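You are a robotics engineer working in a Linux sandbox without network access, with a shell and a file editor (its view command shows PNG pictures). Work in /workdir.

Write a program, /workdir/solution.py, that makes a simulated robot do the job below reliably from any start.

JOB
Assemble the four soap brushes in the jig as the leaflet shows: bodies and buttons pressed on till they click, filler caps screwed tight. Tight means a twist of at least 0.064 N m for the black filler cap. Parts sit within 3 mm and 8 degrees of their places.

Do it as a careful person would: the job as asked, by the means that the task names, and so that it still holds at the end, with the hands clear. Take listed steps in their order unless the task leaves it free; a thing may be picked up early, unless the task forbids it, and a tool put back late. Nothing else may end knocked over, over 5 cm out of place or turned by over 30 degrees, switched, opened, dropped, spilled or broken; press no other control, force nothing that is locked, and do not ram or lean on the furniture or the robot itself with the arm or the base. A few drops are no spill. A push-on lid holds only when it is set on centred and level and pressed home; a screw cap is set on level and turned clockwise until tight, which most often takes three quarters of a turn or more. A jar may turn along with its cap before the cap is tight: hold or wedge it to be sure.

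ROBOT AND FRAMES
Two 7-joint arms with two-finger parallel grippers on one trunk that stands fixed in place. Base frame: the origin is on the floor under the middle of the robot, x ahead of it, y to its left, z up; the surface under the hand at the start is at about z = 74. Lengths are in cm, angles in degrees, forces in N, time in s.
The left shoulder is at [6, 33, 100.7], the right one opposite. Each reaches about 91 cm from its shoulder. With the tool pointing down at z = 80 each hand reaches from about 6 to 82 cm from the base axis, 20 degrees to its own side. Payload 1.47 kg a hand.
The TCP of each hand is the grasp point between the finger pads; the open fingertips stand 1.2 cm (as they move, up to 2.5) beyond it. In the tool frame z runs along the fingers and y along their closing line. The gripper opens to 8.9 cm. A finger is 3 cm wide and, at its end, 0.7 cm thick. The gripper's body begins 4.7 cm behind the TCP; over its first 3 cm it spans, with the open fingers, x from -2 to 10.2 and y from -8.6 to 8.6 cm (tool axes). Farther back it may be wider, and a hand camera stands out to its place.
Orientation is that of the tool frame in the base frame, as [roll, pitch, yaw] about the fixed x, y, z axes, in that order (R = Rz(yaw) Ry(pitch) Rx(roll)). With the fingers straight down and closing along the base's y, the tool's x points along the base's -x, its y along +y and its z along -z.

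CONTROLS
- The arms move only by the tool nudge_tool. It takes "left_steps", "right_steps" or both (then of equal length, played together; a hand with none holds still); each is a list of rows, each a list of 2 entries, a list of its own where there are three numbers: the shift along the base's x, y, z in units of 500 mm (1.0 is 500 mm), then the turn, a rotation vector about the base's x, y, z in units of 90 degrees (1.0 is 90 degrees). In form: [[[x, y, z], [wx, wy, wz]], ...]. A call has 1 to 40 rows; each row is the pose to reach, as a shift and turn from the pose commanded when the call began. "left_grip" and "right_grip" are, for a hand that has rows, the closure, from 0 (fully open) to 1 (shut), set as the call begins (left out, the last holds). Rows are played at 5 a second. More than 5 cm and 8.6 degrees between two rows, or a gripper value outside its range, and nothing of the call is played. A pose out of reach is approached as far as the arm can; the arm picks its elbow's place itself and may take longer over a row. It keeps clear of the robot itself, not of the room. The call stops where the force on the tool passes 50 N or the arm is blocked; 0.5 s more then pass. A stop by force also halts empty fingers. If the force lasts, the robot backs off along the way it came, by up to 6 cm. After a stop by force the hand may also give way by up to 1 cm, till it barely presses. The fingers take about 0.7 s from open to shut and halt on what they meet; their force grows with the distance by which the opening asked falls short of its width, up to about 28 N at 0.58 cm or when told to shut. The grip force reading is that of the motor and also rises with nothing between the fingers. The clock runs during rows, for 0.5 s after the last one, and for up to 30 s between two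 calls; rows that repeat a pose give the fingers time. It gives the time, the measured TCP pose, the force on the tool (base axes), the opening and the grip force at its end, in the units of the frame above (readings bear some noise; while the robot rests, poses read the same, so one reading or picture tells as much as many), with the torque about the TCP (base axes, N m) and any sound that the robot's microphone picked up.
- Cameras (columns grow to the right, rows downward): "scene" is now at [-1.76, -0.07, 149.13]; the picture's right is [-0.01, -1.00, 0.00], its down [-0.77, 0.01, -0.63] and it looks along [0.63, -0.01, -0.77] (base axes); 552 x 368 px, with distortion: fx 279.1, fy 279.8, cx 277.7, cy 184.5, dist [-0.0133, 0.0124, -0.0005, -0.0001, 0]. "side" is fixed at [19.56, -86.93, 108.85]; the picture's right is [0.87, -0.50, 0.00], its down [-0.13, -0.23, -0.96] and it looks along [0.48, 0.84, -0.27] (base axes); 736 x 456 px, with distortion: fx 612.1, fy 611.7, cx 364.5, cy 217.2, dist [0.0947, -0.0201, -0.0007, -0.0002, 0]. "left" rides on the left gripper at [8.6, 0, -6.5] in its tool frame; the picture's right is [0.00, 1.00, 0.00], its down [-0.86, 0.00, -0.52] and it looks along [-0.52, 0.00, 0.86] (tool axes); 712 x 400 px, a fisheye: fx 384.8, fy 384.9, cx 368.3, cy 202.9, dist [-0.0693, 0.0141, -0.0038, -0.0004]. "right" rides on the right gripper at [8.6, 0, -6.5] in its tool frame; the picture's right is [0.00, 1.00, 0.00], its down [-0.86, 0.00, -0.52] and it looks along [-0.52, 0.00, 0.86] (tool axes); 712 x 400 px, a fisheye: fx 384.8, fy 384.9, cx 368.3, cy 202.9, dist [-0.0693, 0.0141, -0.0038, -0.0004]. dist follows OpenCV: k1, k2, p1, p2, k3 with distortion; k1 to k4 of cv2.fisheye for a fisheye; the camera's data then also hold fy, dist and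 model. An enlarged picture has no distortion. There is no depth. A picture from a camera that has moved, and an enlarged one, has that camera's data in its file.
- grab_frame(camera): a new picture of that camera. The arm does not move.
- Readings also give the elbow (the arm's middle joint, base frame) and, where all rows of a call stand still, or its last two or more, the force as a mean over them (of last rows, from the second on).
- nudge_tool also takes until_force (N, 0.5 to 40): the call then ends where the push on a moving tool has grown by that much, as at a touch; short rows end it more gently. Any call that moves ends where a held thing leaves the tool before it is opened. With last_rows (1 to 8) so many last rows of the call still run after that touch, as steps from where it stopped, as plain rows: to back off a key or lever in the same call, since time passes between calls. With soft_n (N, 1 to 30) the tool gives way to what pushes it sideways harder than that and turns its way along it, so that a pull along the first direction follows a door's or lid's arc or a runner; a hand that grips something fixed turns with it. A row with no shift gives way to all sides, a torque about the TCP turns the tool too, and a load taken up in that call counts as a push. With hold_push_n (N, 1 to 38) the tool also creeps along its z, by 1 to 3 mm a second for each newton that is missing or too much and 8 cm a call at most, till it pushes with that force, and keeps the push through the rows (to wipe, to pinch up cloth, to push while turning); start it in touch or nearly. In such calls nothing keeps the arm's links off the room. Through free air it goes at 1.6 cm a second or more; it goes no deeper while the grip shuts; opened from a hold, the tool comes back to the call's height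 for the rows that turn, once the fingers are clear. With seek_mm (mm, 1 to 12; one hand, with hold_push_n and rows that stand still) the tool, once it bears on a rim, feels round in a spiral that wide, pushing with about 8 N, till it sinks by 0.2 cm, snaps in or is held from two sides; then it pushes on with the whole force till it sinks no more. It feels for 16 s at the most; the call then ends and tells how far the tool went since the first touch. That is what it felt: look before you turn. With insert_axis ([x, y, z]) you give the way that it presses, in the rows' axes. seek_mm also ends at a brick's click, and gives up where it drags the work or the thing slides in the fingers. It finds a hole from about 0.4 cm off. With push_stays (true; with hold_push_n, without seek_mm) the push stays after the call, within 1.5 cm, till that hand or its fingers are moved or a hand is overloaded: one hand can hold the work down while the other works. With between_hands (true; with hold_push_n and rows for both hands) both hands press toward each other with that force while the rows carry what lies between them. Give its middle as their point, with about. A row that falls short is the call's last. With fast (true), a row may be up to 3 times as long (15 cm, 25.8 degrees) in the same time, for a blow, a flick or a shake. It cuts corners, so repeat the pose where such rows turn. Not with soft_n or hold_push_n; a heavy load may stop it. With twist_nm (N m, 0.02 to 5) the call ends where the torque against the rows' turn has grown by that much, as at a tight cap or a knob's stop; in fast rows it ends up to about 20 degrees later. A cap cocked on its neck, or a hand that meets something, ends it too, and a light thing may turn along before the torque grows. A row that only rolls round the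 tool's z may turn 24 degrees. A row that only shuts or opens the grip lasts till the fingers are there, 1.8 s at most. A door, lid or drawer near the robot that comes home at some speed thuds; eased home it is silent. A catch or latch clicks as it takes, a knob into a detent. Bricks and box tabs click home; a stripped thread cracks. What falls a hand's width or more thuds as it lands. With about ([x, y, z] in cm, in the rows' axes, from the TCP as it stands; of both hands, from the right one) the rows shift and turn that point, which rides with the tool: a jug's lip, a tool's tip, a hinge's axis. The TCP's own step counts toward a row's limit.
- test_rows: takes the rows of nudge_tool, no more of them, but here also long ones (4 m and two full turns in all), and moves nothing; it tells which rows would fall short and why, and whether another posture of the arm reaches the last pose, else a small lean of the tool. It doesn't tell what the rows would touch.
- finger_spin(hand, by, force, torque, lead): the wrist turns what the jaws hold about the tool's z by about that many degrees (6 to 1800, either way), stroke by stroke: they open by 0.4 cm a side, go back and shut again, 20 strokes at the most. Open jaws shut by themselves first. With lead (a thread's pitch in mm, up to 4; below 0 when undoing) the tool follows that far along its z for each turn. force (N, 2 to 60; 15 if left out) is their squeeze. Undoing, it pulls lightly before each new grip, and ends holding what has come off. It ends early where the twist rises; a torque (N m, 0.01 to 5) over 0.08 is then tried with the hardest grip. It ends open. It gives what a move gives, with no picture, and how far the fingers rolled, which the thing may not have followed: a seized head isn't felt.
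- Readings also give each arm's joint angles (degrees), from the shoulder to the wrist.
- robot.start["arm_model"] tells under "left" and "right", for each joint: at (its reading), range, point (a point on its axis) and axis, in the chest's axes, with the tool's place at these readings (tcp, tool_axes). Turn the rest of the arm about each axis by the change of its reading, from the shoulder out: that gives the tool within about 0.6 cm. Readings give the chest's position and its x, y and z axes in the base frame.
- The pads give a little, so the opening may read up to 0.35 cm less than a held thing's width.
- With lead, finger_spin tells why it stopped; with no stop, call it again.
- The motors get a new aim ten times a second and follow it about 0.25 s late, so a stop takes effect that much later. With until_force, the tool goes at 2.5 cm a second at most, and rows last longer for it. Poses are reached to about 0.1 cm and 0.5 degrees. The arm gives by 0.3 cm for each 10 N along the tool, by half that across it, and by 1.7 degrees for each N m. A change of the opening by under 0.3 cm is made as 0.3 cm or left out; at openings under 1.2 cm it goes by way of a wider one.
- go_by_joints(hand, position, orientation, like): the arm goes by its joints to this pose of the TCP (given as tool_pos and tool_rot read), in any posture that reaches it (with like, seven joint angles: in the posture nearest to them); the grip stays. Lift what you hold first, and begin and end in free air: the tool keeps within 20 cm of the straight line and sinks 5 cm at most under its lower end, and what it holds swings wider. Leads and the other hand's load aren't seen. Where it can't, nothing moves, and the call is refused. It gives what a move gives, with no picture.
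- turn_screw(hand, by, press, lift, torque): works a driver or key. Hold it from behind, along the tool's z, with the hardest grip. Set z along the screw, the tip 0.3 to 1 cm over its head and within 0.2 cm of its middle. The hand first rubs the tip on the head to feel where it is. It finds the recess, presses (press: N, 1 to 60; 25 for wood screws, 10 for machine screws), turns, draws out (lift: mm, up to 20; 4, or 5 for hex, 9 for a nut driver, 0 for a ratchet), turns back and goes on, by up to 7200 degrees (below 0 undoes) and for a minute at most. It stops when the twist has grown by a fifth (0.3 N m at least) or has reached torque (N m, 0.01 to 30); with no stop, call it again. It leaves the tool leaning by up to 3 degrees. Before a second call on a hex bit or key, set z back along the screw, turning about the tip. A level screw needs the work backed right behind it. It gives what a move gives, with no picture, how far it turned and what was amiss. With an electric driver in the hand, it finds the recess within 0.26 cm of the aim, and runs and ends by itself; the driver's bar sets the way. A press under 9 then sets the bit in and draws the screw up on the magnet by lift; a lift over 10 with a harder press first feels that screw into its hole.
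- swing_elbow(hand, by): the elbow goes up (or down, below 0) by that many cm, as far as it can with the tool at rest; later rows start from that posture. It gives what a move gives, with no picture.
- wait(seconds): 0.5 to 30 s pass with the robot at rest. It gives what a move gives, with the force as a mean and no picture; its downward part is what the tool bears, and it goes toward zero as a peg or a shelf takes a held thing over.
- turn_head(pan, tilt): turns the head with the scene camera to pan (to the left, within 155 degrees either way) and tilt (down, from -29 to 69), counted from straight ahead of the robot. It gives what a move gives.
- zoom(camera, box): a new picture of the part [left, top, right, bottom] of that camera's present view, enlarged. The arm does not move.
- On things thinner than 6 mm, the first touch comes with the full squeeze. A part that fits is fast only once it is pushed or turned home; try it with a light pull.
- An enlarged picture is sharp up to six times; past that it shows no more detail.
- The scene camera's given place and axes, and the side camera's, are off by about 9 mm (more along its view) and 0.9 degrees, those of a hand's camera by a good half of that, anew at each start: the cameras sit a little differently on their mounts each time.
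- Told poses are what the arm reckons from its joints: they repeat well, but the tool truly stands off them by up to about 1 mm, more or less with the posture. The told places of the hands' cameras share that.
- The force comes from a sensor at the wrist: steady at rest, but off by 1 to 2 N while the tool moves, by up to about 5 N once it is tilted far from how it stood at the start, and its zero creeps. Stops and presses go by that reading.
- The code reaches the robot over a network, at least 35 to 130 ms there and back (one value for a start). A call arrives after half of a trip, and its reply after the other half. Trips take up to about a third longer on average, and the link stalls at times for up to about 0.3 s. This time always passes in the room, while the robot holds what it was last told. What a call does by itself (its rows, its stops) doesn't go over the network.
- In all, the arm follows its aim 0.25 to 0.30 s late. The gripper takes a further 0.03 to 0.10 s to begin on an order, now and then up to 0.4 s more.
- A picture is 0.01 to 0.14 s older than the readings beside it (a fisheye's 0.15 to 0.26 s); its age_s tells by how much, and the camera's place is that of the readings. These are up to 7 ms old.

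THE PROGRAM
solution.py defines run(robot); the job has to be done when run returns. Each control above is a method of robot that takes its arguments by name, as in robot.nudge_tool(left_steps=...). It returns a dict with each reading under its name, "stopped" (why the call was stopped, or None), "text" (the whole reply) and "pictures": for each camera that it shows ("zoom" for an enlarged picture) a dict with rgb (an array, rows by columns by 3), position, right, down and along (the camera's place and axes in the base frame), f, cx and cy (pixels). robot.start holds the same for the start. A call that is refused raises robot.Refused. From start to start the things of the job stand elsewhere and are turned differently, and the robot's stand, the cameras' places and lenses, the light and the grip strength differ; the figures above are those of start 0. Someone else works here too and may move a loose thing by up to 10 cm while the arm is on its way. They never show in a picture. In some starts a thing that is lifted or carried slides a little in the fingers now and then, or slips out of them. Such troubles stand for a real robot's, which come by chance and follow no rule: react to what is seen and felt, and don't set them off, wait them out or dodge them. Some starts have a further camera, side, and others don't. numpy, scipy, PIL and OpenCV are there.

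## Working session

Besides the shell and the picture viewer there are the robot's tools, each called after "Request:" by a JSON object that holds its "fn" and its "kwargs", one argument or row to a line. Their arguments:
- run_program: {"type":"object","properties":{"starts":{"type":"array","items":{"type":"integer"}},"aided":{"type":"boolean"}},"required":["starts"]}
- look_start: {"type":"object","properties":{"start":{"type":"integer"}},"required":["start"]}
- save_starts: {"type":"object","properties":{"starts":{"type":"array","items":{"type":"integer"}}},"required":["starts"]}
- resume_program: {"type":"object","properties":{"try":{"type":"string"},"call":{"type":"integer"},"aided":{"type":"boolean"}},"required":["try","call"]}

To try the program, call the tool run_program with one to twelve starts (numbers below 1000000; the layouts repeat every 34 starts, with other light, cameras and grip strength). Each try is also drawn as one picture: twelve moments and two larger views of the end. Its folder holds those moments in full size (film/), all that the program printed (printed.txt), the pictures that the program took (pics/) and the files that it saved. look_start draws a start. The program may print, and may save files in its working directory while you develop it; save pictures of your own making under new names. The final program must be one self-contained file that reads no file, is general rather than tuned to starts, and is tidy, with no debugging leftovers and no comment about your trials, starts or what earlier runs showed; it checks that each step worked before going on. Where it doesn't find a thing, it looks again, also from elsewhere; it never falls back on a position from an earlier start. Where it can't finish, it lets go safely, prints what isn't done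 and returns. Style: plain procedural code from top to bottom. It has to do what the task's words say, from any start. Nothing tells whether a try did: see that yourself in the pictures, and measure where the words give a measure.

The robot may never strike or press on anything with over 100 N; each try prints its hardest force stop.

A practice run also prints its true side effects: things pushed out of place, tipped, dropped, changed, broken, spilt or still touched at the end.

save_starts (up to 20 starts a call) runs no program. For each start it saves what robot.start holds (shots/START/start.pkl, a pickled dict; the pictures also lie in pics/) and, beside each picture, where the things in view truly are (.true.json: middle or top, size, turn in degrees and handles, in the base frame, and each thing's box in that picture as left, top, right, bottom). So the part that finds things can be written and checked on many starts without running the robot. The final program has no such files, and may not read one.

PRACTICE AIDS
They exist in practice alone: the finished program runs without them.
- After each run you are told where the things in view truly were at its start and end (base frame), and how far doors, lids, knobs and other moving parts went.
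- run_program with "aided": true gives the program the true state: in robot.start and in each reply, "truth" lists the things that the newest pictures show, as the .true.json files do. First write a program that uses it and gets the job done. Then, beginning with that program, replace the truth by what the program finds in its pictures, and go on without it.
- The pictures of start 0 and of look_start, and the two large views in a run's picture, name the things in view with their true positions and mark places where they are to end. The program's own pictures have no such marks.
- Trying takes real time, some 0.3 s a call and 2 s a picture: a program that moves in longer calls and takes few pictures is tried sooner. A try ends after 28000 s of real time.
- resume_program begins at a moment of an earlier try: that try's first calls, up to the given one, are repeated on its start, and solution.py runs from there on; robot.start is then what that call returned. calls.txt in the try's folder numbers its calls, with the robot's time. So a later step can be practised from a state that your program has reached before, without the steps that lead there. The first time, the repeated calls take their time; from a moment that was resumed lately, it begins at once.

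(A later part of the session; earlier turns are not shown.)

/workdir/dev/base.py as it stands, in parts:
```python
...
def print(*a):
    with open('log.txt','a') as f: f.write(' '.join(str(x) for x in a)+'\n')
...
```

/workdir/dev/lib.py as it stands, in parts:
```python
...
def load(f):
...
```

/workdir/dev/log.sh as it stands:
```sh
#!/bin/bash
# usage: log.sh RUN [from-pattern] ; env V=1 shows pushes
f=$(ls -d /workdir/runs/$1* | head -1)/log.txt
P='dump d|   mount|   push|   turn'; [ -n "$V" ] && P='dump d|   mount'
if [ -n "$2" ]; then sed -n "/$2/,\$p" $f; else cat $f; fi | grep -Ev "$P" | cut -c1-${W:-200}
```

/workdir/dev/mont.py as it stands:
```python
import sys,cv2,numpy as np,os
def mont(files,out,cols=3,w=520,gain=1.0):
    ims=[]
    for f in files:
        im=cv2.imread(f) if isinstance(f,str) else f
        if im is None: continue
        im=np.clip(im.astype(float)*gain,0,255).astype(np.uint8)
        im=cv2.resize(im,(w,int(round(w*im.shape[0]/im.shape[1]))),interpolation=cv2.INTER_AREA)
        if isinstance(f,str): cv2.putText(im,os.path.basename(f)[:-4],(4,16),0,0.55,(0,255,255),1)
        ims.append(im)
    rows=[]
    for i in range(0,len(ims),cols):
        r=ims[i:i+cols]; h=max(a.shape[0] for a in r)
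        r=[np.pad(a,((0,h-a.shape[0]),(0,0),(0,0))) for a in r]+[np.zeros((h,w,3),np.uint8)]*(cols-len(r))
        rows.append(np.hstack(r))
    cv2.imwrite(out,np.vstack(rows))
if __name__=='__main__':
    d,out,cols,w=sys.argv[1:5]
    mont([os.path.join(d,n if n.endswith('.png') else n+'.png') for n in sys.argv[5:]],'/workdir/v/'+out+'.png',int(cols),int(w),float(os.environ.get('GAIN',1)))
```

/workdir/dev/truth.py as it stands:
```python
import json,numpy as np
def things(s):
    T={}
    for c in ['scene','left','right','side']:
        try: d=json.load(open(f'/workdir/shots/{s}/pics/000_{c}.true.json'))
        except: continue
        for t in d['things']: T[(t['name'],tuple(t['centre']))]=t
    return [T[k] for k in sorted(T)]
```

```bash
cd /workdir && V=1 W=190 dev/log.sh 015_start2 "CHECKPOINT cap2" | head -90
```

```text
1531.9 #992 CHECKPOINT cap2 call 992 real 3159 pics 148
1531.9 #992 PLAN cap 2 right cost 3.24 True [ 62.51 -21.8   75.6 ] tool 10.00 point [0.  0.  0.7] in tool [-0.9   0.    2.11]
1537.3 #994 hover cap right [ 62.52 -21.81  74.9 ] tilt 0.0 dir 89 yaw 7.2 moved [ 0.02 -0.02  0.  ] share 0.83 | err [-0.08 -0.01 -0.  ] true tilt 0 yaw 30.0
1540.7 #996 down False [0.02 0.02 0.06] [ 0.1 -0.2 -0.1]
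1541.8 #997 shut 2.11 28.0 [ 0.2  -0.19 -0.2 ]
1546.7 #1000 in hand [71.23 -7.57 83.28] tilt 0.8 dir -105 yaw 75.0 moved [ 0.01 -0.01 -0.05] share 0.89 | err [ 0.02 -0.08 -0.02] true tilt 0 yaw 98.0
1546.7 #1000 support [61.03 -3.66 78.3 ] tilt 0.0 dir -123 yaw -0.2 moved [ 0.02  0.1  -0.  ] share 0.91 | err [-0.02  0.03  0.1 ] true tilt 0 yaw 0.0
1549.1 #1001   above | cap [72.2, -3.6, 82.1] tilt 1 yaw 98.0
1549.1 #1001      push [72.34 -3.1  84.39] [0. 0. 0.] room 1.36 False
1550.0 #1002      push [72.34 -3.08 84.18] [-0.  -0.4 -0.1] room 1.15 False
1550.9 #1003      push [72.34 -3.13 84.01] [-0.  -0.6 -0.4] room 0.98 False
1551.8 #1004      push [72.36 -3.15 83.88] [-0.4 -0.2  0.9] room 0.85 False
1552.7 #1005      push [72.37 -3.15 83.87] [-1.  -0.6  3.2] room 0.84 False
1552.7 #1005 peck cap (0, 0) height 0.54 gave way [ 0.01 -0.02]
1555.0 #1006      turn 44.79 [0.03 0.04 0.47] [-0.76  1.09  3.3 ] twist -0.014 0
1557.3 #1007      turn 89.99 [0.05 0.05 0.44] [-0.5  1.5  3.6] twist -0.013 0
1565.8 #1012      turn 135.18 [0.1  0.   0.46] [0.17 0.6  1.6 ] twist -0.018 0
1568.1 #1013      turn 179.97 [0.08 0.03 0.4 ] [1.4  2.3  2.61] twist -0.026 0
1576.6 #1018      turn 225.16 [0.1  0.04 0.43] [0.77 0.43 1.7 ] twist -0.010 0
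1579.7 #1019      turn 270.05 [0.1  0.06 0.36] [0.1 0.7 2. ] twist 0.004 0
1588.5 #1024      turn 315.05 [0.06 0.07 0.41] [0.79 1.49 2.3 ] twist -0.016 0
1590.8 #1025      turn 360.03 [0.07 0.04 0.38] [0.6 1.8 2.6] twist -0.040 0
1599.3 #1030      turn 405.53 [0.06 0.02 0.38] [0.89 0.3  1.9 ] twist -0.011 0
1602.0 #1031      turn 449.72 [0.02 0.08 0.34] [0.79 1.3  2.7 ] twist -0.022 0
1610.5 #1036      turn 494.92 [0.01 0.07 0.36] [0.03 0.61 1.9 ] twist -0.028 0
1613.6 #1037      turn 539.62 [0.   0.08 0.35] [0.2 0.4 2.3] twist -0.028 0
1622.4 #1042      turn 584.50 [-0.02  0.08  0.33] [0.07 0.33 0.01] twist -0.009 0
1624.7 #1043      turn 629.70 [-0.02  0.08  0.3 ] [1.6  1.7  2.91] twist -0.029 0
1633.8 #1048      turn 675.09 [-0.01  0.09  0.3 ] [0.7  0.85 1.9 ] twist -0.009 0
1633.8 #1049       STOP nudge_tool stopped in row 7 (right hand): the torque grew by the amount asked; the commanded pose is now the measured one
1636.1 #1049      turn 701.58 [-0.02  0.07  0.29] [1.02 1.71 1.3 ] twist -0.102 4
1637.2 #1050      turn 707.29 [-0.03  0.09  0.29] [-0.37  0.79  1.5 ] twist 0.044 3
1638.3 #1051      turn 713.30 [-0.05  0.08  0.28] [1.06 0.05 2.4 ] twist 0.080 2
1639.5 #1052      turn 719.31 [-0.05  0.08  0.27] [-0.   0.1  2.5] twist 0.080 1
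1646.9 #1057      turn 725.09 [-0.02  0.03  0.33] [ 0.99 -1.    1.4 ] twist 0.203 0
1646.9 #1057 screwed 725.09 height 0.33 twist 0.203 | cap [72.2, -3.7, 81.0] tilt 3 yaw 97.0
1748.5 #1115 seated? [72.41 -3.78 80.82] tilt 1.1 dir 169 yaw 75.1 off [ 0.17 -0.08 -1.07] share 0.83 | err [-0.01 -0.08 -0.08] true tilt 0 yaw 159.0
1748.5 #1115 PLAN cap 2 right cost 4.86 True [72.39 -3.78 81.52] tool 10.39 point [0. 0. 1.] in tool [0.   0.   2.11]
1751.6 #1117 hover cap right [72.42 -3.81 80.82] tilt 1.1 dir 169 yaw 75.1 moved [ 0.02 -0.02  0.  ] share 0.84 | err [ 0.01 -0.1  -0.08] true tilt 0 yaw 159.0
1755.0 #1119 down False [-0.02  0.    0.02] [ 0.6 -0.2 -0.2]
1756.1 #1120 shut 2.11 27.8 [ 0.5 -0.3  0.1]
1758.8 #1121      turn 45.00 [ 0.01 -0.01  0.51] [-0.5   1.45  2.5 ] twist -0.016 0
1761.1 #1122      turn 89.80 [-0.02  0.    0.46] [0.5 0.9 2.3] twist -0.024 0
1769.7 #1127      turn 134.78 [ 0.01 -0.    0.48] [-0.3   1.51  2.5 ] twist -0.017 0
1772.0 #1128      turn 179.78 [-0.02  0.02  0.43] [0.5 1.9 2.1] twist -0.048 0
1780.5 #1133      turn 224.87 [-0.03  0.07  0.41] [-0.41  1.04  0.1 ] twist -0.035 0
1783.2 #1134      turn 269.77 [-0.08  0.09  0.37] [1.1 2.  2.1] twist -0.069 0
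1792.5 #1139      turn 314.87 [-0.08  0.11  0.38] [-0.12  1.58  2.2 ] twist -0.017 0
1794.8 #1140      turn 359.76 [-0.1   0.07  0.35] [1.2 0.8 3. ] twist -0.036 0
1803.3 #1145      turn 404.65 [-0.12  0.04  0.35] [-0.46  1.57  0.8 ] twist -0.047 0
1806.8 #1146      turn 449.63 [-0.12  0.04  0.32] [0.4 2.3 3. ] twist -0.039 0
1815.9 #1151      turn 494.62 [-0.14  0.05  0.36] [0.09 1.65 2.3 ] twist -0.037 0
1818.2 #1152      turn 539.82 [-0.15  0.02  0.3 ] [0.81 1.4  2.3 ] twist -0.037 0
1827.0 #1157      turn 585.11 [-0.13  0.01  0.34] [-0.55  1.6   2.  ] twist -0.037 0
1829.7 #1158      turn 629.81 [-0.15 -0.03  0.31] [0.8 1.7 2.4] twist -0.028 0
1838.6 #1163      turn 675.10 [-0.19 -0.    0.33] [-0.14  2.03  3.  ] twist -0.019 0
1838.6 #1164       STOP nudge_tool stopped in row 8 (right hand): the torque grew by the amount asked; the commanded pose is now the measured one
1841.5 #1164      turn 717.99 [-0.23 -0.02  0.28] [0.85 2.79 1.4 ] twist -0.122 4
1849.6 #1169      turn 723.89 [-0.19 -0.05  0.31] [-0.55 -0.16  2.9 ] twist 0.069 3
1850.7 #1170      turn 729.78 [-0.19 -0.05  0.3 ] [-0.38 -0.52  3.8 ] twist 0.120 2
1850.7 #1170 screwed 729.78 height 0.30 twist 0.120 | cap [72.2, -3.8, 81.0] tilt 0 yaw 150.0
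1953.0 #1228 seated? [72.38 -3.77 81.04] tilt 0.6 dir -57 yaw -0.0 off [-0.03  0.01 -0.37] share 0.81 | err [0.08 0.02 0.14] true tilt 0 yaw -154.0
1953.0 #1228 PLAN cap 2 right cost 4.43 True [72.38 -3.78 81.74] tool 14.50 point [0.  0.  0.7] in tool [-0.6   0.    2.23]
1956.6 #1230 hover cap right [72.34 -3.84 81.04] tilt 0.6 dir -56 yaw -0.0 moved [-0.03 -0.06 -0.  ] share 0.76 | err [ 0.05 -0.04  0.14] true tilt 0 yaw -154.0
1960.0 #1232 down False [-0.01 -0.05  0.02] [ 0.1  0.1 -0.3]
1961.1 #1233 shut 2.16 27.9 [ 0.2  0.2 -0. ]
1963.7 #1234      turn 32.98 [-0.19 -0.05  0.72] [0.03 2.38 2.4 ] twist 0.010 0
1964.7 #1235      turn 34.98 [-0.25 -0.09  0.77] [0.54 4.59 2.8 ] twist 0.010 0
1965.6 #1236      turn 36.98 [-0.27 -0.12  0.75] [2.04 4.71 3.  ] twist 0.010 0
1966.5 #1237      turn 38.98 [-0.28 -0.22  0.8 ] [4.14 5.93 2.69] twist 0.000 0
1967.6 #1238      turn 42.50 [-0.29 -0.35  0.85] [6.86 6.27 2.69] twist -0.000 0
1968.7 #1239      turn 44.50 [-0.3  -0.39  0.92] [7.96 6.28 2.39] twist -0.019 0
1969.6 #1240      turn 46.50 [-0.33 -0.47  0.96] [7.47 6.19 3.69] twist 0.000 0
1970.5 #1241      turn 48.50 [-0.35 -0.57  0.99] [9.77 6.61 4.49] twist 0.001 0
1971.5 #1242      turn 50.50 [-0.39 -0.66  1.07] [11.18  6.92  3.48] twist -0.011 0
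1972.5 #1243      turn 54.66 [-0.52 -0.83  1.26] [13.9   6.37  5.58] twist 0.003 0
1973.5 #1244      turn 56.66 [-0.59 -0.94  1.34] [16.21  6.39  6.48] twist 0.003 0
1974.5 #1245      turn 58.66 [-0.61 -1.09  1.45] [15.12  6.    7.18] twist -0.018 0
1975.6 #1246      turn 62.35 [-0.73 -1.33  1.63] [18.54  4.34  9.48] twist -0.012 0
1976.7 #1247      turn 64.35 [-0.76 -1.5   1.72] [18.45  3.05 10.38] twist -0.012 0
1977.6 #1248      turn 66.35 [-0.81 -1.58  1.74] [20.35  2.96 11.27] twist -0.012 0
1978.5 #1249      turn 68.35 [-0.88 -1.74  1.81] [20.37  2.38 11.47] twist 0.006 0
1979.4 #1250      turn 70.55 [-0.9  -1.81  1.81] [21.98  2.1  12.47] twist 0.011 0
1980.5 #1251      turn 72.55 [-0.93 -1.91  1.85] [22.39  1.41 12.17] twist -0.020 0
1981.6 #1252      turn 76.49 [-1.03 -2.44  1.91] [22.82 -1.56 13.57] twist -0.048 0
1982.7 #1253      turn 82.19 [-1.12 -2.7   1.95] [27.47 -3.01 13.97] twist 0.010 0
1983.6 #1254      turn 84.19 [-1.19 -2.77  2.05] [28.68 -3.5  14.77] twist -0.011 0
1985.2 #1255      turn 88.08 [-1.35 -3.2   2.11] [30.12 -4.58 15.57] twist -0.050 0
1986.1 #1256      turn 91.21 [-1.47 -3.42  2.17] [31.35 -5.25 16.37] twist -0.038 0
1987.4 #1257      turn 94.42 [-1.6  -3.72  2.19] [29.68 -6.53 16.57] twist -0.027 0
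```

View /workdir/runs/015_start2/film.png

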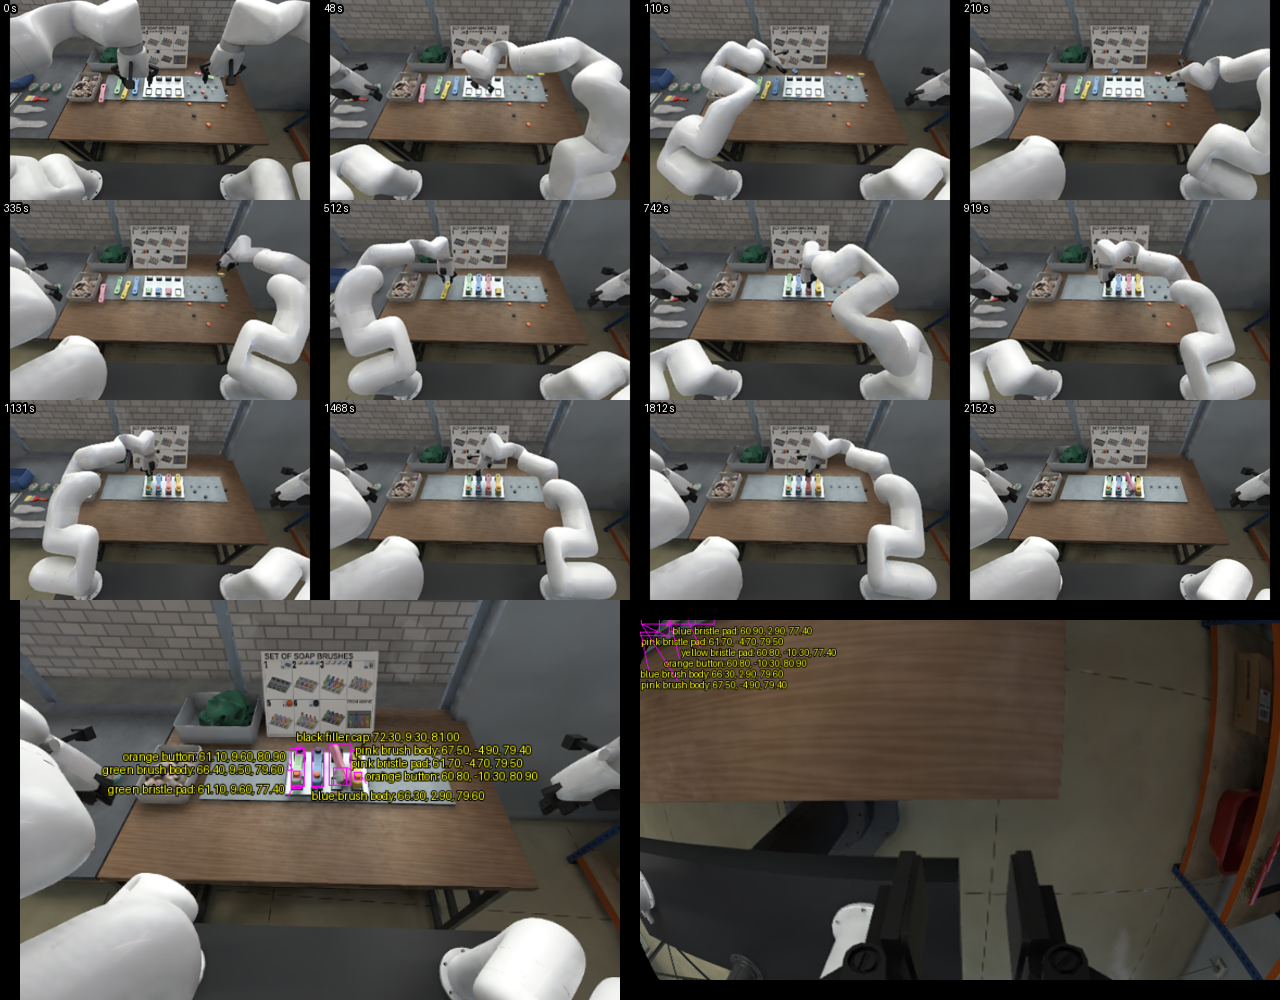

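```bash
cd /workdir && for s in 0 1 2 3 4 5 8 11 17 18 20 21; do echo "== $s"; grep -E "screwed|peck cap" runs/015_start$s/log.txt | cut -c1-130 ; done
```

```text
== 0
1177.8 #843 peck cap (0, 0) height 0.52 gave way [ 0.03 -0.02]
1266.9 #895 screwed 725.55 height 0.24 twist 0.293 | cap [72.3, 9.4, 81.0] tilt 0 yaw 157.0
1291.9 #912 peck cap (0, 0) height 0.55 gave way [-0.02  0.01]
1382.5 #963 screwed 722.46 height 0.29 twist 0.169 | cap [72.5, 2.9, 81.0] tilt 0 yaw 66.0
1416.2 #990 peck cap (0, 0) height 0.73 gave way [-0.33 -1.01]
1430.0 #1007 peck cap (0, 0) height 0.74 gave way [-0.37 -1.12]
1433.0 #1011 peck cap (0.16, 0) height 0.74 gave way [-0.37 -0.84]
1437.6 #1017 peck cap (-0.16, 0) height 0.71 gave way [-0.24 -0.46]
1476.7 #1038 screwed 315.08 height 0.41 twist 0.016 | cap [72.4, 2.8, 81.0] tilt 0 yaw 66.0
1657.2 #1152 peck cap (0, 0) height 0.67 gave way [-0.37 -0.8 ]
1706.5 #1181 screwed 404.71 height 1.00 twist 0.029 | cap [72.5, 2.8, 81.0] tilt 0 yaw 66.0
1746.3 #1211 peck cap (0, 0) height 0.49 gave way [ 0.07 -0.05]
1832.9 #1261 screwed 727.10 height 0.66 twist 0.370 | cap [72.5, 2.8, 81.0] tilt 0 yaw 66.0
1986.7 #1381 screwed 112.77 height 0.54 twist 0.113 | cap [72.4, 2.7, 81.0] tilt 0 yaw 66.0
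== 1
 984.9 #720 peck cap (0, 0) height 0.69 gave way [0.   0.07]
1071.8 #766 screwed 718.37 height 0.45 twist 0.130 | cap [72.2, 4.5, 81.0] tilt 1 yaw -64.0
1212.7 #848 screwed 189.61 height 1.47 twist -0.001 | cap [72.2, 4.4, 81.4] tilt 0 yaw 172.0
1296.8 #895 screwed 555.74 height 0.40 twist 0.139 | cap [72.3, 4.3, 81.0] tilt 2 yaw -26.0
1401.1 #958 peck cap (0, 0) height 0.43 gave way [-0.   -0.07]
1481.9 #1001 screwed 634.51 height -0.14 twist 0.122 | cap [72.1, 4.4, 81.0] tilt 0 yaw -29.0
1508.3 #1018 peck cap (0, 0) height 0.57 gave way [0.06 0.  ]
1589.4 #1063 screwed 721.87 height 0.41 twist 0.125 | cap [72.2, 4.4, 81.0] tilt 0 yaw -29.0
1767.0 #1160 screwed 550.79 height 0.28 twist 0.096 | cap [72.2, 4.4, 81.0] tilt 0 yaw -29.0
1792.4 #1177 peck cap (0, 0) height 0.54 gave way [-0.01 -0.04]
1877.5 #1222 screwed 710.83 height 0.12 twist 0.101 | cap [72.3, -8.6, 81.0] tilt 0 yaw 79.0
1903.4 #1239 peck cap (0, 0) height 0.69 gave way [ 0.09 -0.02]
1988.6 #1284 screwed 712.18 height 0.17 twist 0.100 | cap [72.3, -8.6, 81.0] tilt 0 yaw 79.0
== 2
1073.9 #739 peck cap (0, 0) height 0.63 gave way [ 0.02 -0.04]
1160.9 #785 screwed 713.95 height 0.44 twist 0.121 | cap [72.2, 9.5, 81.0] tilt 0 yaw -83.0
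1306.4 #868 peck cap (0, 0) height 0.61 gave way [ 0.02 -0.01]
1405.3 #919 screwed 725.38 height 0.19 twist 0.211 | cap [72.4, 9.4, 81.0] tilt 0 yaw -137.0
1436.7 #938 peck cap (0, 0) height 0.58 gave way [-0.02  0.01]
1527.8 #988 screwed 726.76 height 0.25 twist 0.250 | cap [72.4, 9.4, 81.0] tilt 0 yaw -137.0
1552.7 #1005 peck cap (0, 0) height 0.54 gave way [ 0.01 -0.02]
1646.9 #1057 screwed 725.09 height 0.33 twist 0.203 | cap [72.2, -3.7, 81.0] tilt 3 yaw 97.0
1850.7 #1170 screwed 729.78 height 0.30 twist 0.120 | cap [72.2, -3.8, 81.0] tilt 0 yaw 150.0
1999.4 #1264 screwed 143.37 height 0.70 twist -0.011 | cap [73.5, -4.6, 79.5] tilt 117 yaw -170.0
2058.2 #1298 peck cap (0, 0) height 0.52 gave way [-0.    0.04]
2143.7 #1344 screwed 715.47 height 0.12 twist 0.119 | cap [73.6, -4.7, 79.5] tilt 116 yaw -171.0
== 3
1498.0 #1135 peck cap (0, 0) height 0.58 gave way [-0.02 -0.01]
1580.2 #1181 screwed 715.99 height 0.51 twist 0.108 | cap [77.5, 24.5, 81.0] tilt 0 yaw -148.0
1766.3 #1289 screwed 729.82 height 0.52 twist 0.108 | cap [77.3, 24.3, 81.0] tilt 0 yaw -109.0
1970.6 #1413 screwed 738.11 height 0.28 twist 0.104 | cap [77.4, 24.4, 81.0] tilt 0 yaw -85.0
1997.3 #1433 peck cap (0, 0) height 0.55 gave way [-0.02  0.01]
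2078.8 #1479 screwed 714.13 height 0.48 twist 0.110 | cap [77.4, 24.3, 81.0] tilt 0 yaw -85.0
2278.2 #1598 screwed 734.79 height 0.31 twist 0.097 | cap [77.4, 24.3, 81.0] tilt 0 yaw -85.0
2422.9 #1711 screwed 117.93 height 0.31 twist 0.044 | cap [77.1, 24.5, 81.0] tilt 0 yaw -84.0
2538.4 #1773 peck cap (0, 0) height 0.19 gave way [ 0.06 -0.06]
2554.8 #1784 screwed 134.88 height -0.36 twist 0.013 | cap [77.4, 17.7, 78.9] tilt 0 yaw 28.0
2704.2 #1870 peck cap (0, 0) height 0.10 gave way [ 0.09 -0.16]
2731.6 #1887 screwed 225.06 height -0.46 twist -0.027 | cap [78.0, 17.5, 78.9] tilt 0 yaw 8.0
== 4
 878.0 #633 peck cap (0, 0) height 0.55 gave way [-0.04  0.04]
 958.1 #679 screwed 712.60 height 0.26 twist 0.100 | cap [67.4, 24.5, 81.0] tilt 0 yaw 77.0
 986.9 #699 peck cap (0, 0) height 0.56 gave way [-0.02  0.04]
1068.6 #744 screwed 715.09 height 0.04 twist 0.115 | cap [67.4, 24.5, 81.0] tilt 0 yaw 77.0
1096.1 #763 peck cap (0, 0) height 0.61 gave way [0.01 0.03]
1177.9 #809 screwed 714.91 height 0.42 twist 0.120 | cap [67.2, 11.3, 81.0] tilt 0 yaw -9.0
1379.6 #927 screwed 736.10 height 0.38 twist 0.130 | cap [67.2, 11.1, 81.0] tilt 0 yaw 12.0
1571.8 #1040 screwed 732.60 height -0.01 twist 0.110 | cap [67.4, 11.3, 81.0] tilt 0 yaw 62.0
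1596.3 #1057 peck cap (0, 0) height 0.62 gave way [-0.01 -0.01]
1677.0 #1102 screwed 713.10 height 0.36 twist 0.111 | cap [67.4, 11.3, 81.0] tilt 0 yaw 62.0
1875.8 #1220 screwed 741.40 height 0.32 twist 0.110 | cap [67.4, 11.3, 81.0] tilt 0 yaw 62.0
2070.1 #1333 screwed 745.70 height 0.46 twist 0.101 | cap [67.4, 11.3, 81.0] tilt 0 yaw 62.0
2186.7 #1404 peck cap (0, 0) height 0.54 gave way [0.06 0.01]
2268.6 #1450 screwed 717.69 height 0.22 twist 0.122 | cap [67.4, 11.3, 81.0] tilt 0 yaw 62.0
== 5
1032.4 #704 peck cap (0, 0) height 0.51 gave way [-0.02 -0.  ]
1116.5 #750 screwed 717.19 height 0.22 twist 0.108 | cap [72.4, 14.4, 81.0] tilt 0 yaw 26.0
1146.7 #771 peck cap (0, 0) height 0.49 gave way [-0.01  0.05]
1228.9 #817 screwed 719.25 height 0.02 twist 0.099 | cap [72.4, 14.3, 81.0] tilt 0 yaw 27.0
1259.9 #837 peck cap (0, 0) height 0.52 gave way [0.05 0.02]
1339.8 #882 screwed 714.21 height 0.05 twist 0.166 | cap [72.4, 14.3, 81.0] tilt 0 yaw 27.0
1363.3 #899 peck cap (0, 0) height 0.58 gave way [-0.    0.01]
1448.3 #944 screwed 709.14 height 0.15 twist 0.114 | cap [72.1, -5.3, 81.0] tilt 0 yaw -153.0
== 8
1145.4 #759 peck cap (0, 0) height 0.55 gave way [0.05 0.01]
1229.1 #805 screwed 712.41 height 0.32 twist 0.099 | cap [41.1, -12.6, 74.7] tilt 180 yaw -36.0
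1420.6 #914 screwed 735.10 height 0.25 twist 0.120 | cap [41.1, -12.6, 74.7] tilt 180 yaw -36.0
1537.6 #982 peck cap (0, 0) height 0.50 gave way [0.03 0.05]
1621.7 #1028 screwed 713.44 height -0.09 twist 0.109 | cap [62.2, 8.0, 81.0] tilt 0 yaw 56.0
== 11
 911.4 #665 peck cap (0, 0) height 0.53 gave way [ 0.01 -0.02]
 997.5 #711 screwed 714.45 height 0.19 twist 0.111 | cap [72.3, 14.4, 81.0] tilt 0 yaw -39.0
1026.7 #731 peck cap (0, 0) height 0.53 gave way [ 0.   -0.03]
1114.8 #776 screwed 711.45 height 0.31 twist 0.101 | cap [72.3, 14.4, 81.0] tilt 0 yaw -39.0
1306.0 #885 screwed 732.31 height 0.25 twist 0.111 | cap [72.3, 14.4, 81.0] tilt 0 yaw -39.0
1336.2 #904 peck cap (0, 0) height 0.51 gave way [0.02 0.02]
1416.5 #949 screwed 720.20 height 0.15 twist 0.150 | cap [72.4, 14.4, 81.0] tilt 0 yaw -39.0
1439.5 #966 peck cap (0, 0) height 0.54 gave way [-0.02 -0.  ]
1523.8 #1011 screwed 708.65 height 0.22 twist 0.102 | cap [72.4, -5.4, 81.0] tilt 0 yaw -65.0
== 17
1176.5 #856 peck cap (0, 0) height 0.51 gave way [0.01 0.03]
1254.3 #902 screwed 718.10 height 0.20 twist 0.110 | cap [67.3, 19.3, 81.0] tilt 0 yaw 25.0
1283.0 #922 peck cap (0, 0) height 0.50 gave way [ 0.03 -0.03]
1359.6 #967 screwed 711.00 height -0.09 twist 0.102 | cap [67.4, 12.8, 81.0] tilt 0 yaw -22.0
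1388.0 #984 peck cap (0, 0) height 0.62 gave way [-0.01  0.  ]
1479.1 #1036 screwed 725.39 height 0.58 twist 0.384 | cap [67.4, 12.8, 81.0] tilt 0 yaw -22.0
1648.1 #1135 screwed 541.51 height 0.12 twist 0.110 | cap [67.4, 12.8, 81.0] tilt 0 yaw -22.0
1676.5 #1153 peck cap (0, 0) height 0.47 gave way [0.03 0.01]
1756.8 #1199 screwed 718.18 height 0.19 twist 0.110 | cap [67.4, 12.8, 81.0] tilt 0 yaw -22.0
== 18
 991.3 #708 peck cap (0, 0) height 0.58 gave way [ 0.01 -0.01]
1070.1 #753 screwed 714.00 height 0.20 twist 0.110 | cap [67.4, 24.4, 81.0] tilt 0 yaw 74.0
1096.1 #770 peck cap (0, 0) height 0.53 gave way [-0.   -0.01]
1175.5 #816 screwed 719.90 height 0.16 twist 0.110 | cap [67.5, 17.9, 81.0] tilt 0 yaw -180.0
1200.9 #833 peck cap (0, 0) height 0.56 gave way [ 0.04 -0.05]
1281.5 #879 screwed 715.70 height 0.43 twist 0.110 | cap [67.4, 17.9, 81.0] tilt 0 yaw -180.0
1560.8 #1031 peck cap (0, 0) height -0.29 gave way [ 0.02 -0.04]
1573.7 #1038 screwed 135.47 height -0.62 twist 0.020 | cap [67.4, 17.9, 81.0] tilt 0 yaw -180.0
== 20
1420.5 #913 peck cap (0, 0) height 0.55 gave way [-0.03 -0.01]
1500.4 #958 screwed 711.60 height 0.20 twist 0.107 | cap [62.4, 2.9, 81.0] tilt 0 yaw 42.0
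1528.3 #978 peck cap (0, 0) height 0.55 gave way [ 0.04 -0.02]
1610.2 #1024 screwed 715.70 height 0.37 twist 0.113 | cap [62.4, 3.0, 81.0] tilt 0 yaw 43.0
1799.6 #1133 screwed 742.50 height 0.50 twist 0.120 | cap [62.4, 3.0, 81.0] tilt 0 yaw 43.0
1993.2 #1247 screwed 736.60 height 0.27 twist 0.121 | cap [62.4, 3.0, 81.0] tilt 0 yaw 43.0
== 21
1209.3 #864 peck cap (0, 0) height 0.59 gave way [0.02 0.01]
1293.8 #909 screwed 709.42 height 0.30 twist 0.129 | cap [56.9, -21.7, 75.6] tilt 0 yaw -83.0
1488.0 #1019 screwed 734.60 height 0.25 twist 0.121 | cap [56.9, -21.7, 75.6] tilt 0 yaw -83.0
1517.4 #1037 peck cap (0, 0) height 0.59 gave way [0.   0.01]
1602.1 #1082 screwed 709.76 height 0.38 twist 0.101 | cap [67.1, 3.0, 81.0] tilt 0 yaw -9.0
1808.4 #1203 screwed 744.50 height 0.33 twist 0.110 | cap [67.1, 2.8, 81.0] tilt 0 yaw 2.0
1937.8 #1285 peck cap (0, 0) height 0.52 gave way [0.06 0.02]
2008.9 #1324 screwed 555.25 height 0.24 twist 0.111 | cap [67.2, 2.9, 81.0] tilt 0 yaw 7.0
2039.2 #1344 peck cap (0, 0) height 0.58 gave way [-0.03 -0.01]
2120.1 #1389 screwed 712.40 height 0.21 twist 0.110 | cap [67.2, 2.9, 81.0] tilt 0 yaw 7.0
```

```bash
cd /workdir && W=230 dev/log.sh 015_start3 "CHECKPOINT button0" | sed -n 1,100p | grep -v "above" | cut -c1-215
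```

```text
1180.3 #880 CHECKPOINT button0 call 880 real 2222 pics 161
1180.3 #880 PLAN button 0 left cost 2.25 True [67.77 -4.98 75.55] tool 10.00 point [0.   0.   0.65] in tool [-0.6   0.    2.23]
1190.2 #882 hover button left [67.8  -4.97 74.9 ] tilt 0.0 dir 164 yaw -19.3 moved [0.03 0.01 0.  ] share 0.90 | err [-0.1   0.03  0.05] true tilt 0 yaw 0.0
1193.3 #884 down False [-0.01 -0.02 -0.04] [ 0.1 -0.  -0. ]
1194.2 #885 shut 2.26 27.9 [ 0.4 -0.1  0.5]
1198.9 #888 in hand [62.09 25.42 83.29] tilt 0.5 dir 164 yaw -14.8 moved [ 0.   -0.01  0.02] share 0.39 | err [-0.02  0.02  0.04] true tilt 0 yaw 20.0
1198.9 #888 support [66.24 24.52 78.75] tilt 0.0 dir 5 yaw 0.4 moved [ 0.32  0.07 -0.  ] share 0.91 | err [-0.06 -0.08  0.05] true tilt 0 yaw 96.0
1209.1 #899 peck button (0, 0) height 0.09 gave way [ 0.02 -0.04]
1210.7 #902       HEARD heard: snap
1215.2 #906 seated? [66.21 24.37 80.29] tilt 0.3 dir -11 yaw -14.6 off [-0.06 -0.11 -0.01] share 0.93 | err [-0.08 -0.14  0.04] true tilt 0 yaw 20.0
1215.2 #906 RESULT button 0 True
1215.2 #906 CHECKPOINT button1 call 906 real 2285 pics 164
1215.2 #906 PLAN button 1 left cost 2.04 True [ 58.38 -12.81  74.65] tool 0.00 point [0.   0.   0.65] in tool [0.9  0.   2.11]
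1222.8 #908 hover button left [ 58.26 -12.89  74.  ] tilt 0.0 dir 2 yaw -20.2 moved [-0.12 -0.08  0.  ] share 0.92 | err [-0.04 -0.09  0.05] true tilt 0 yaw -180.0
1225.9 #910 down False [-0.01  0.05  0.02] [ 0.1 -0.1 -0. ]
1226.9 #911 shut 2.26 27.6 [ 0.  -0.1  0.1]
1231.5 #914 in hand [62.07 18.81 83.31] tilt 0.2 dir 141 yaw -14.7 moved [-0.   -0.01  0.01] share 0.47 | err [-0.04  0.01  0.06] true tilt 0 yaw 170.0
1231.5 #914 support [66.21 17.77 78.75] tilt 0.0 dir -20 yaw 0.4 moved [ 0.25 -0.09  0.  ] share 0.89 | err [-0.09 -0.03  0.05] true tilt 0 yaw 156.0
1239.2 #922 peck button (0, 0) height 0.05 gave way [ 0.05 -0.04]
1243.2 #928       HEARD heard: snap
1247.7 #932 seated? [66.23 17.61 80.27] tilt 0.1 dir 61 yaw -14.6 off [-0.05 -0.1  -0.03] share 0.93 | err [-0.07 -0.09  0.02] true tilt 0 yaw 170.0
1247.7 #932 RESULT button 1 True
1247.7 #932 CHECKPOINT button2 call 932 real 2344 pics 167
1247.7 #932 PLAN button 2 right cost 2.72 True [ 68.94 -12.    75.55] tool 15.00 point [0.   0.   0.65] in tool [-1.2   0.    2.23]
1258.3 #935 hover button right [ 69.06 -12.08  74.9 ] tilt 0.0 dir 29 yaw 21.1 moved [ 0.11 -0.07 -0.  ] share 0.93 | err [ 0.06 -0.08  0.05] true tilt 0 yaw 116.0
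1261.4 #937 down False [-0.04  0.04  0.05] [ 0.3 -0.1  0.4]
1262.4 #938 shut 2.18 27.9 [ 0.3  -0.4   0.69]
1266.2 #940 CARRY stopped fell short [ 0.2  -0.64  0.01] [175.4 -80.  -90.2  72.5 -89.9  80.9  38.8]
1267.0 #941 CARRY stopped fell short [ 0.18 -0.66 -0.01] [175.4 -80.  -90.3  72.6 -89.8  80.9  38.8]
1267.0 #941 SET DOWN [53.    6.53 74.11] tilt 0.3 dir -13 yaw 30.1 1.34
1289.2 #955 locate button orange left [52.98  6.61 74.66] 3 -> [53.    6.56 74.07] tilt 1.4 dir -112 yaw -4.9 share 0.92 | err [-0.01 -0.06  0.12] true tilt 0 yaw 125.0
1297.5 #959 locate button orange left [52.99  6.54 74.65] 1.70 -> [53.    6.55 74.01] tilt 1.3 dir -118 yaw -6.7 share 0.89 | err [-0.   -0.06  0.06] true tilt 0 yaw 125.0
1297.5 #959 PLAN button 2 left cost 0.94 True [53.    6.54 74.65] tool 0.00 point [0.   0.   0.65] in tool [0.   0.   2.11]
1304.8 #961 hover button left [52.87  6.57 74.  ] tilt 0.0 dir 94 yaw -6.7 moved [-0.12  0.03  0.  ] share 0.92 | err [-0.13 -0.03  0.05] true tilt 0 yaw 125.0
1307.9 #963 down False [-0.01 -0.03 -0.03] [-0.2  0.1  0. ]
1308.8 #964 shut 2.18 27.9 [-0.3  0.1  0.2]
1312.3 #967 in hand [62.18 12.28 83.35] tilt 0.5 dir 142 yaw -14.7 moved [0.01 0.   0.04] share 0.54 | err [-0.02 -0.02  0.1 ] true tilt 0 yaw 147.0
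1312.3 #967 support [66.15 11.12 78.75] tilt 0.0 dir -50 yaw 0.4 moved [ 0.13 -0.13 -0.  ] share 0.89 | err [-0.15 -0.08  0.05] true tilt 1 yaw -133.0
1321.7 #977 peck button (0, 0) height 0.11 gave way [ 0.08 -0.05]
1330.2 #987 seated? [66.22 10.99 80.29] tilt 0.5 dir 174 yaw -14.6 off [ 0.   -0.08 -0.05] share 0.93 | err [-0.08 -0.11 -0.06] true tilt 0 yaw 147.0
1338.5 #997       HEARD heard: snap
1339.3 #997 pressed left 22 [-3.51  4.4  18.59] height -0.17 True | button [66.3, 11.0, 80.9] tilt 1 yaw 147.0
1342.0 #999 RESULT button 2 True
1342.0 #999 CHECKPOINT button3 call 999 real 2501 pics 175
1342.0 #999 PLAN button 3 right cost 2.35 True [ 56.12 -27.33  74.65] tool 10.00 point [0.   0.   0.65] in tool [-0.9   0.    2.23]
1351.5 #1002 hover button right [ 56.12 -27.46  74.  ] tilt 0.0 dir 42 yaw 3.5 moved [-0.   -0.14 -0.  ] share 0.92 | err [-10.18 -38.56  -6.25] true tilt 0 yaw 147.0
1354.6 #1004 down False [ 0.03 -0.03  0.01] [-0.  -0.6 -0.3]
1355.5 #1005 shut 2.18 27.8 [ 0.1 -0.5 -0.2]
1360.0 #1008 in hand [62.58  2.65 83.19] tilt 1.4 dir -151 yaw 30.3 moved [ 0.01 -0.03 -0.02] share 0.73 | err [-3.73 -8.46  2.94] true tilt 0 yaw 147.0
1360.0 #1008 support [66.12  4.5  78.7 ] tilt 0.0 dir 29 yaw 0.2 moved [ 0.11 -0.18  0.  ] share 0.87 | err [ 0.02 -0.1   0.  ] true tilt 1 yaw 14.0
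1371.8 #1022 peck button (0, 0) height 0.81 gave way [-0.93 -0.46]
1374.1 #1025 in hand [62.54  2.62 83.16] tilt 0.4 dir -123 yaw 30.1 moved [-0.01 -0.02 -0.05] share 0.87 | err [-3.76 -8.48  2.91] true tilt 0 yaw 147.0
1374.1 #1025 support [66.14  4.55 78.7 ] tilt 0.0 dir 50 yaw 0.2 moved [ 0.13 -0.13  0.  ] share 0.84 | err [ 0.04 -0.05  0.  ] true tilt 1 yaw 14.0
1385.9 #1039 peck button (0, 0) height 0.77 gave way [-1.21 -0.63]
1389.0 #1043 peck button (0.16, 0) height 0.72 gave way [-1.04 -0.64]
1392.2 #1047 peck button (-0.16, 0) height 0.70 gave way [-0.69 -0.45]
1400.1 #1057 peck button (0, 0.14) height 0.15 gave way [-0.89 -0.66]
1409.8 #1068 seated? [65.24  3.99 80.23] tilt 0.3 dir 145 yaw 30.2 off [ 0.03 -0.05 -0.02] share 0.42 | err [-1.06 -7.1  -0.02] true tilt 0 yaw 147.0
1411.2 #1070 seated? [65.2   4.05 80.3 ] tilt 0.5 dir -59 yaw 30.2 off [-0.    0.    0.04] share 0.53 | err [-1.09 -7.06  0.05] true tilt 0 yaw 147.0
1411.2 #1070 NOT SEATED
1414.9 #1074 locate button orange right [65.21  4.04 80.95] 3 -> [65.52  4.19 80.67] tilt 26.4 dir -151 yaw 6.6 share 0.91 | err [-1.03 -7.05  0.35] true tilt 0 yaw 147.0
1420.8 #1078 locate button orange right [65.27  4.05 81.25] 1.70 -> [65.54  4.18 80.67] tilt 26.2 dir -155 yaw -121.2 share 0.88 | err [-1.02 -7.04  0.36] true tilt 0 yaw 147.0
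1420.8 #1078 PLAN button 3 left cost 3.28 True [65.28  4.06 81.26] tool 26.20 point [0.   0.   0.65] in tool [-0.9   0.    2.23]
1432.4 #1081 hover button left [65.45  4.18 80.67] tilt 26.2 dir -155 yaw -121.0 moved [-0.1  0.   0. ] share 0.88 | err [-1.12 -7.04  0.36] true tilt 0 yaw 147.0
1435.6 #1083 down False [-0.04 -0.03 -0.03] [-0.2  0.2 -0.1]
1436.5 #1084 shut 2.26 28.0 [-0.1  0.1  0. ]
1440.0 #1087 in hand [62.55  6.64 83.27] tilt 0.2 dir 158 yaw -29.7 moved [ 0.01 -0.02 -0.06] share 0.66 | err [-3.76 -4.46  3.02] true tilt 0 yaw 147.0
1440.0 #1087 support [66.27  4.67 78.75] tilt 0.0 dir -71 yaw 0.4 moved [ 0.21  0.02 -0.  ] share 0.84 | err [-0.13 -0.13  0.15] true tilt 1 yaw 13.0
1447.6 #1095 peck button (0, 0) height 0.06 gave way [-0.   -0.05]
1456.1 #1105 seated? [66.23  4.52 80.35] tilt 0.5 dir 158 yaw -29.5 off [-0.04 -0.11  0.05] share 0.93 | err [-0.07 -6.58  0.1 ] true tilt 0 yaw 147.0
1466.1 #1117       HEARD heard: snap
1466.9 #1117 pressed left 22 [-0.81 -0.2  20.19] height -0.17 True | button [66.3, 11.1, 80.9] tilt 0 yaw 147.0
1469.6 #1119 RESULT button 3 True
1473.9 #1122 survey [('pad', 0), ('body', 0), ('plunger', 0), ('button', 0), ('cap', 8)]
1473.9 #1122 CHECKPOINT cap0 call 1122 real 2826 pics 189
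1473.9 #1122 PLAN cap 0 left cost 3.42 True [54.25 -7.43 74.7 ] tool 10.00 point [0.  0.  0.7] in tool [-0.9   0.    2.11]
1482.8 #1124 hover cap left [54.08 -7.48 74.  ] tilt 0.0 dir 83 yaw 7.4 moved [-0.18 -0.04  0.  ] share 0.83 | err [-0.12 -0.08  0.  ] true tilt 0 yaw 125.0
1486.1 #1126 down False [0.   0.01 0.  ] [0.  0.  0.1]
1487.2 #1127 shut 2.15 28.1 [-0.2  0.   0.2]
1492.5 #1130 in hand [74.36 21.72 83.41] tilt 0.7 dir -136 yaw 45.4 moved [-0.   -0.01  0.07] share 0.57 | err [-0.05 -0.09  0.01] true tilt 0 yaw -152.0
1492.5 #1130 support [66.31 24.35 78.35] tilt 0.0 dir -135 yaw 0.1 moved [ 0.4  -0.11 -0.  ] share 0.90 | err [-0.04 -0.14  0.15] true tilt 0 yaw 0.0
1498.0 #1135 peck cap (0, 0) height 0.58 gave way [-0.02 -0.01]
1576.2 #1179       STOP nudge_tool stopped in row 6 (left hand): the torque grew by the amount asked; the commanded pose is now the measured one
1580.2 #1181 screwed 715.99 height 0.51 twist 0.108 | cap [77.5, 24.5, 81.0] tilt 0 yaw -148.0
1668.6 #1234 seated? [77.49 24.25 81.08] tilt 0.2 dir -8 yaw 45.4 off [-0.01 -0.11 -0.46] share 0.82 | err [-0.01 -0.15  0.18] true tilt 0 yaw -99.0
1668.6 #1234 PLAN cap 0 left cost 3.52 True [77.49 24.25 81.78] tool 9.77 point [0.  0.  0.7] in tool [-0.6   0.    2.23]
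1671.2 #1236 hover cap left [77.52 24.27 81.08] tilt 0.3 dir -8 yaw 45.4 moved [ 0.03  0.02 -0.  ] share 0.83 | err [ 0.02 -0.13  0.18] true tilt 0 yaw -99.0
1674.3 #1238 down False [ 0.   -0.03 -0.01] [ 0.1 -0.2 -0.4]
1675.3 #1239 shut 2.11 27.9 [ 0.2  0.2 -0.2]
1755.7 #1283       STOP nudge_tool stopped in row 8 (left hand): the torque grew by the amount asked; the commanded pose is now the measured one
```

```bash
cd /workdir && python - <<'E'
import pickle
s=pickle.load(open('shots/0/start.pkl','rb'))
for h in ('left','right'):
    m=s['arm_model'][h]
    print(h)
    for k,v in m.items(): print('  ',k,v)
E
cat dev/lib.py; ls dev
```

```text
left
   at [40.04, -7.62, 1.13, 103.75, 0.17, 83.88, -138.91]
   range [[-175.0, 175.0], [-116.0, 118.0], [-175.0, 175.0], [-3.0, 181.0], [-175.0, 175.0], [-95.0, 178.0], [-175.0, 175.0]]
   point [[6.0, 33.0, 0.0], [6.0, 33.0, 0.0], [3.03, 35.5, 29.04], [6.94, 32.07, 29.74], [33.2, 9.11, 33.79], [33.2, 9.11, 33.79], [38.92, 4.11, 24.08]]
   axis [[0.0, 0.0, -1.0], [0.6433, 0.7656, 0.0], [0.1015, -0.0853, -0.9912], [0.6581, 0.7529, 0.0026], [-0.7488, 0.6542, 0.1068], [0.6579, 0.7531, -0.0004], [0.0003, 0.0002, 1.0]]
   slides [False, False, False, False, False, False, False]
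   tcp [38.91, 4.1, 9.11]
   tool_axes [[-1.0, 0.0009, 0.0003], [0.0009, 1.0, -0.0002], [-0.0003, -0.0002, -1.0]]
right
   at [62.83, -35.18, -45.21, 125.34, -24.4, 81.82, -152.99]
   range [[-175.0, 175.0], [-116.0, 118.0], [-175.0, 175.0], [-3.0, 181.0], [-175.0, 175.0], [-95.0, 178.0], [-175.0, 175.0]]
   point [[6.0, -33.0, 0.0], [6.0, -33.0, 0.0], [-1.71, -48.02, 23.95], [2.99, -47.03, 26.08], [35.53, -34.01, 28.22], [35.53, -34.01, 28.22], [42.31, -30.55, 18.52]]
   axis [[0.0, 0.0, 1.0], [-0.8897, 0.4566, 0.0], [-0.2631, -0.5126, 0.8173], [-0.362, 0.8377, 0.4089], [0.8817, 0.4501, -0.1415], [-0.4547, 0.8907, 0.0], [0.0007, 0.0004, -1.0]]
   slides [False, False, False, False, False, False, False]
   tcp [42.32, -30.55, 3.54]
   tool_axes [[-1.0, -0.0006, -0.0007], [-0.0006, 1.0, 0.0004], [0.0007, 0.0004, -1.0]]
import sys,glob,os,pickle,time; sys.path.insert(0,'/workdir/dev')
from mont import mont
from truth import things
for _f in sorted(glob.glob('/workdir/src/[0-9]*.py')): exec(compile(open(_f).read(),_f,'exec'))
np.set_printoptions(precision=2, suppress=True, linewidth=200)
def log(*a): pass
def load(f):
    d=pickle.load(open(f,'rb'))
    for v in d['views']: v['image']=cv2.imdecode(v['image'],1).astype(np.float32)*v['white']
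    for p in d['state'].get('parts',[]): p.setdefault('measured',False); p['colour']=ROUND.get(p['kind'],p['colour'])
    if 'part' in d: d['part']['colour']=ROUND.get(d['part']['kind'],d['part']['colour'])
    state.update(d['state']); state.setdefault('busy',None)
    state['ground']=height_map([carried(state['bench'],b) for b in (MAT,PLATE)])
    state['lowest ground']=cv2.erode(state['ground'],np.ones((9,9)))
    return d
def bgr(v,g=1.2): return np.uint8(np.clip(v['image'][...,::-1]*g,0,255)).copy()
def overlay(v,shape,pose,im=None,col=(0,0,255),crop=None,size=400):
    im=bgr(v) if im is None else im
    pts,px,n,w=visible_edges(v,shape,pose)
    if crop:
        c=project(v,crop[0]); s=size/2/(crop[1]*magnification(v,crop[0]))
        M=np.float32([[s,0,size/2-s*c[0]],[0,s,size/2-s*c[1]]]); im=cv2.warpAffine(im,M,(size,size),flags=cv2.INTER_CUBIC); px=px*s+M[:,2]
    for q in px: cv2.circle(im,(int(round(q[0]*16)),int(round(q[1]*16))),16,col,-1,cv2.LINE_AA,4)
    return im
def desc(pose):
    return '%s tilt %.1f dir %.0f yaw %.1f'%(pose[:3,3],angle_between(pose[:3,2],UP),heading(pose[:3,2]),heading(pose[:3,0]))
base.py
build.sh
cal1.py
d1.py
e1.py
e2.py
e3.py
e4.py
e5.py
e6.py
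e7.py
err0.pkl
fit1.py
fit2.py
jigs.pkl
lib.py
log.sh
mont.py
off.py
plan1.py
show.py
spot.py
tri.py
truth.py
tune.py
x1.py
```

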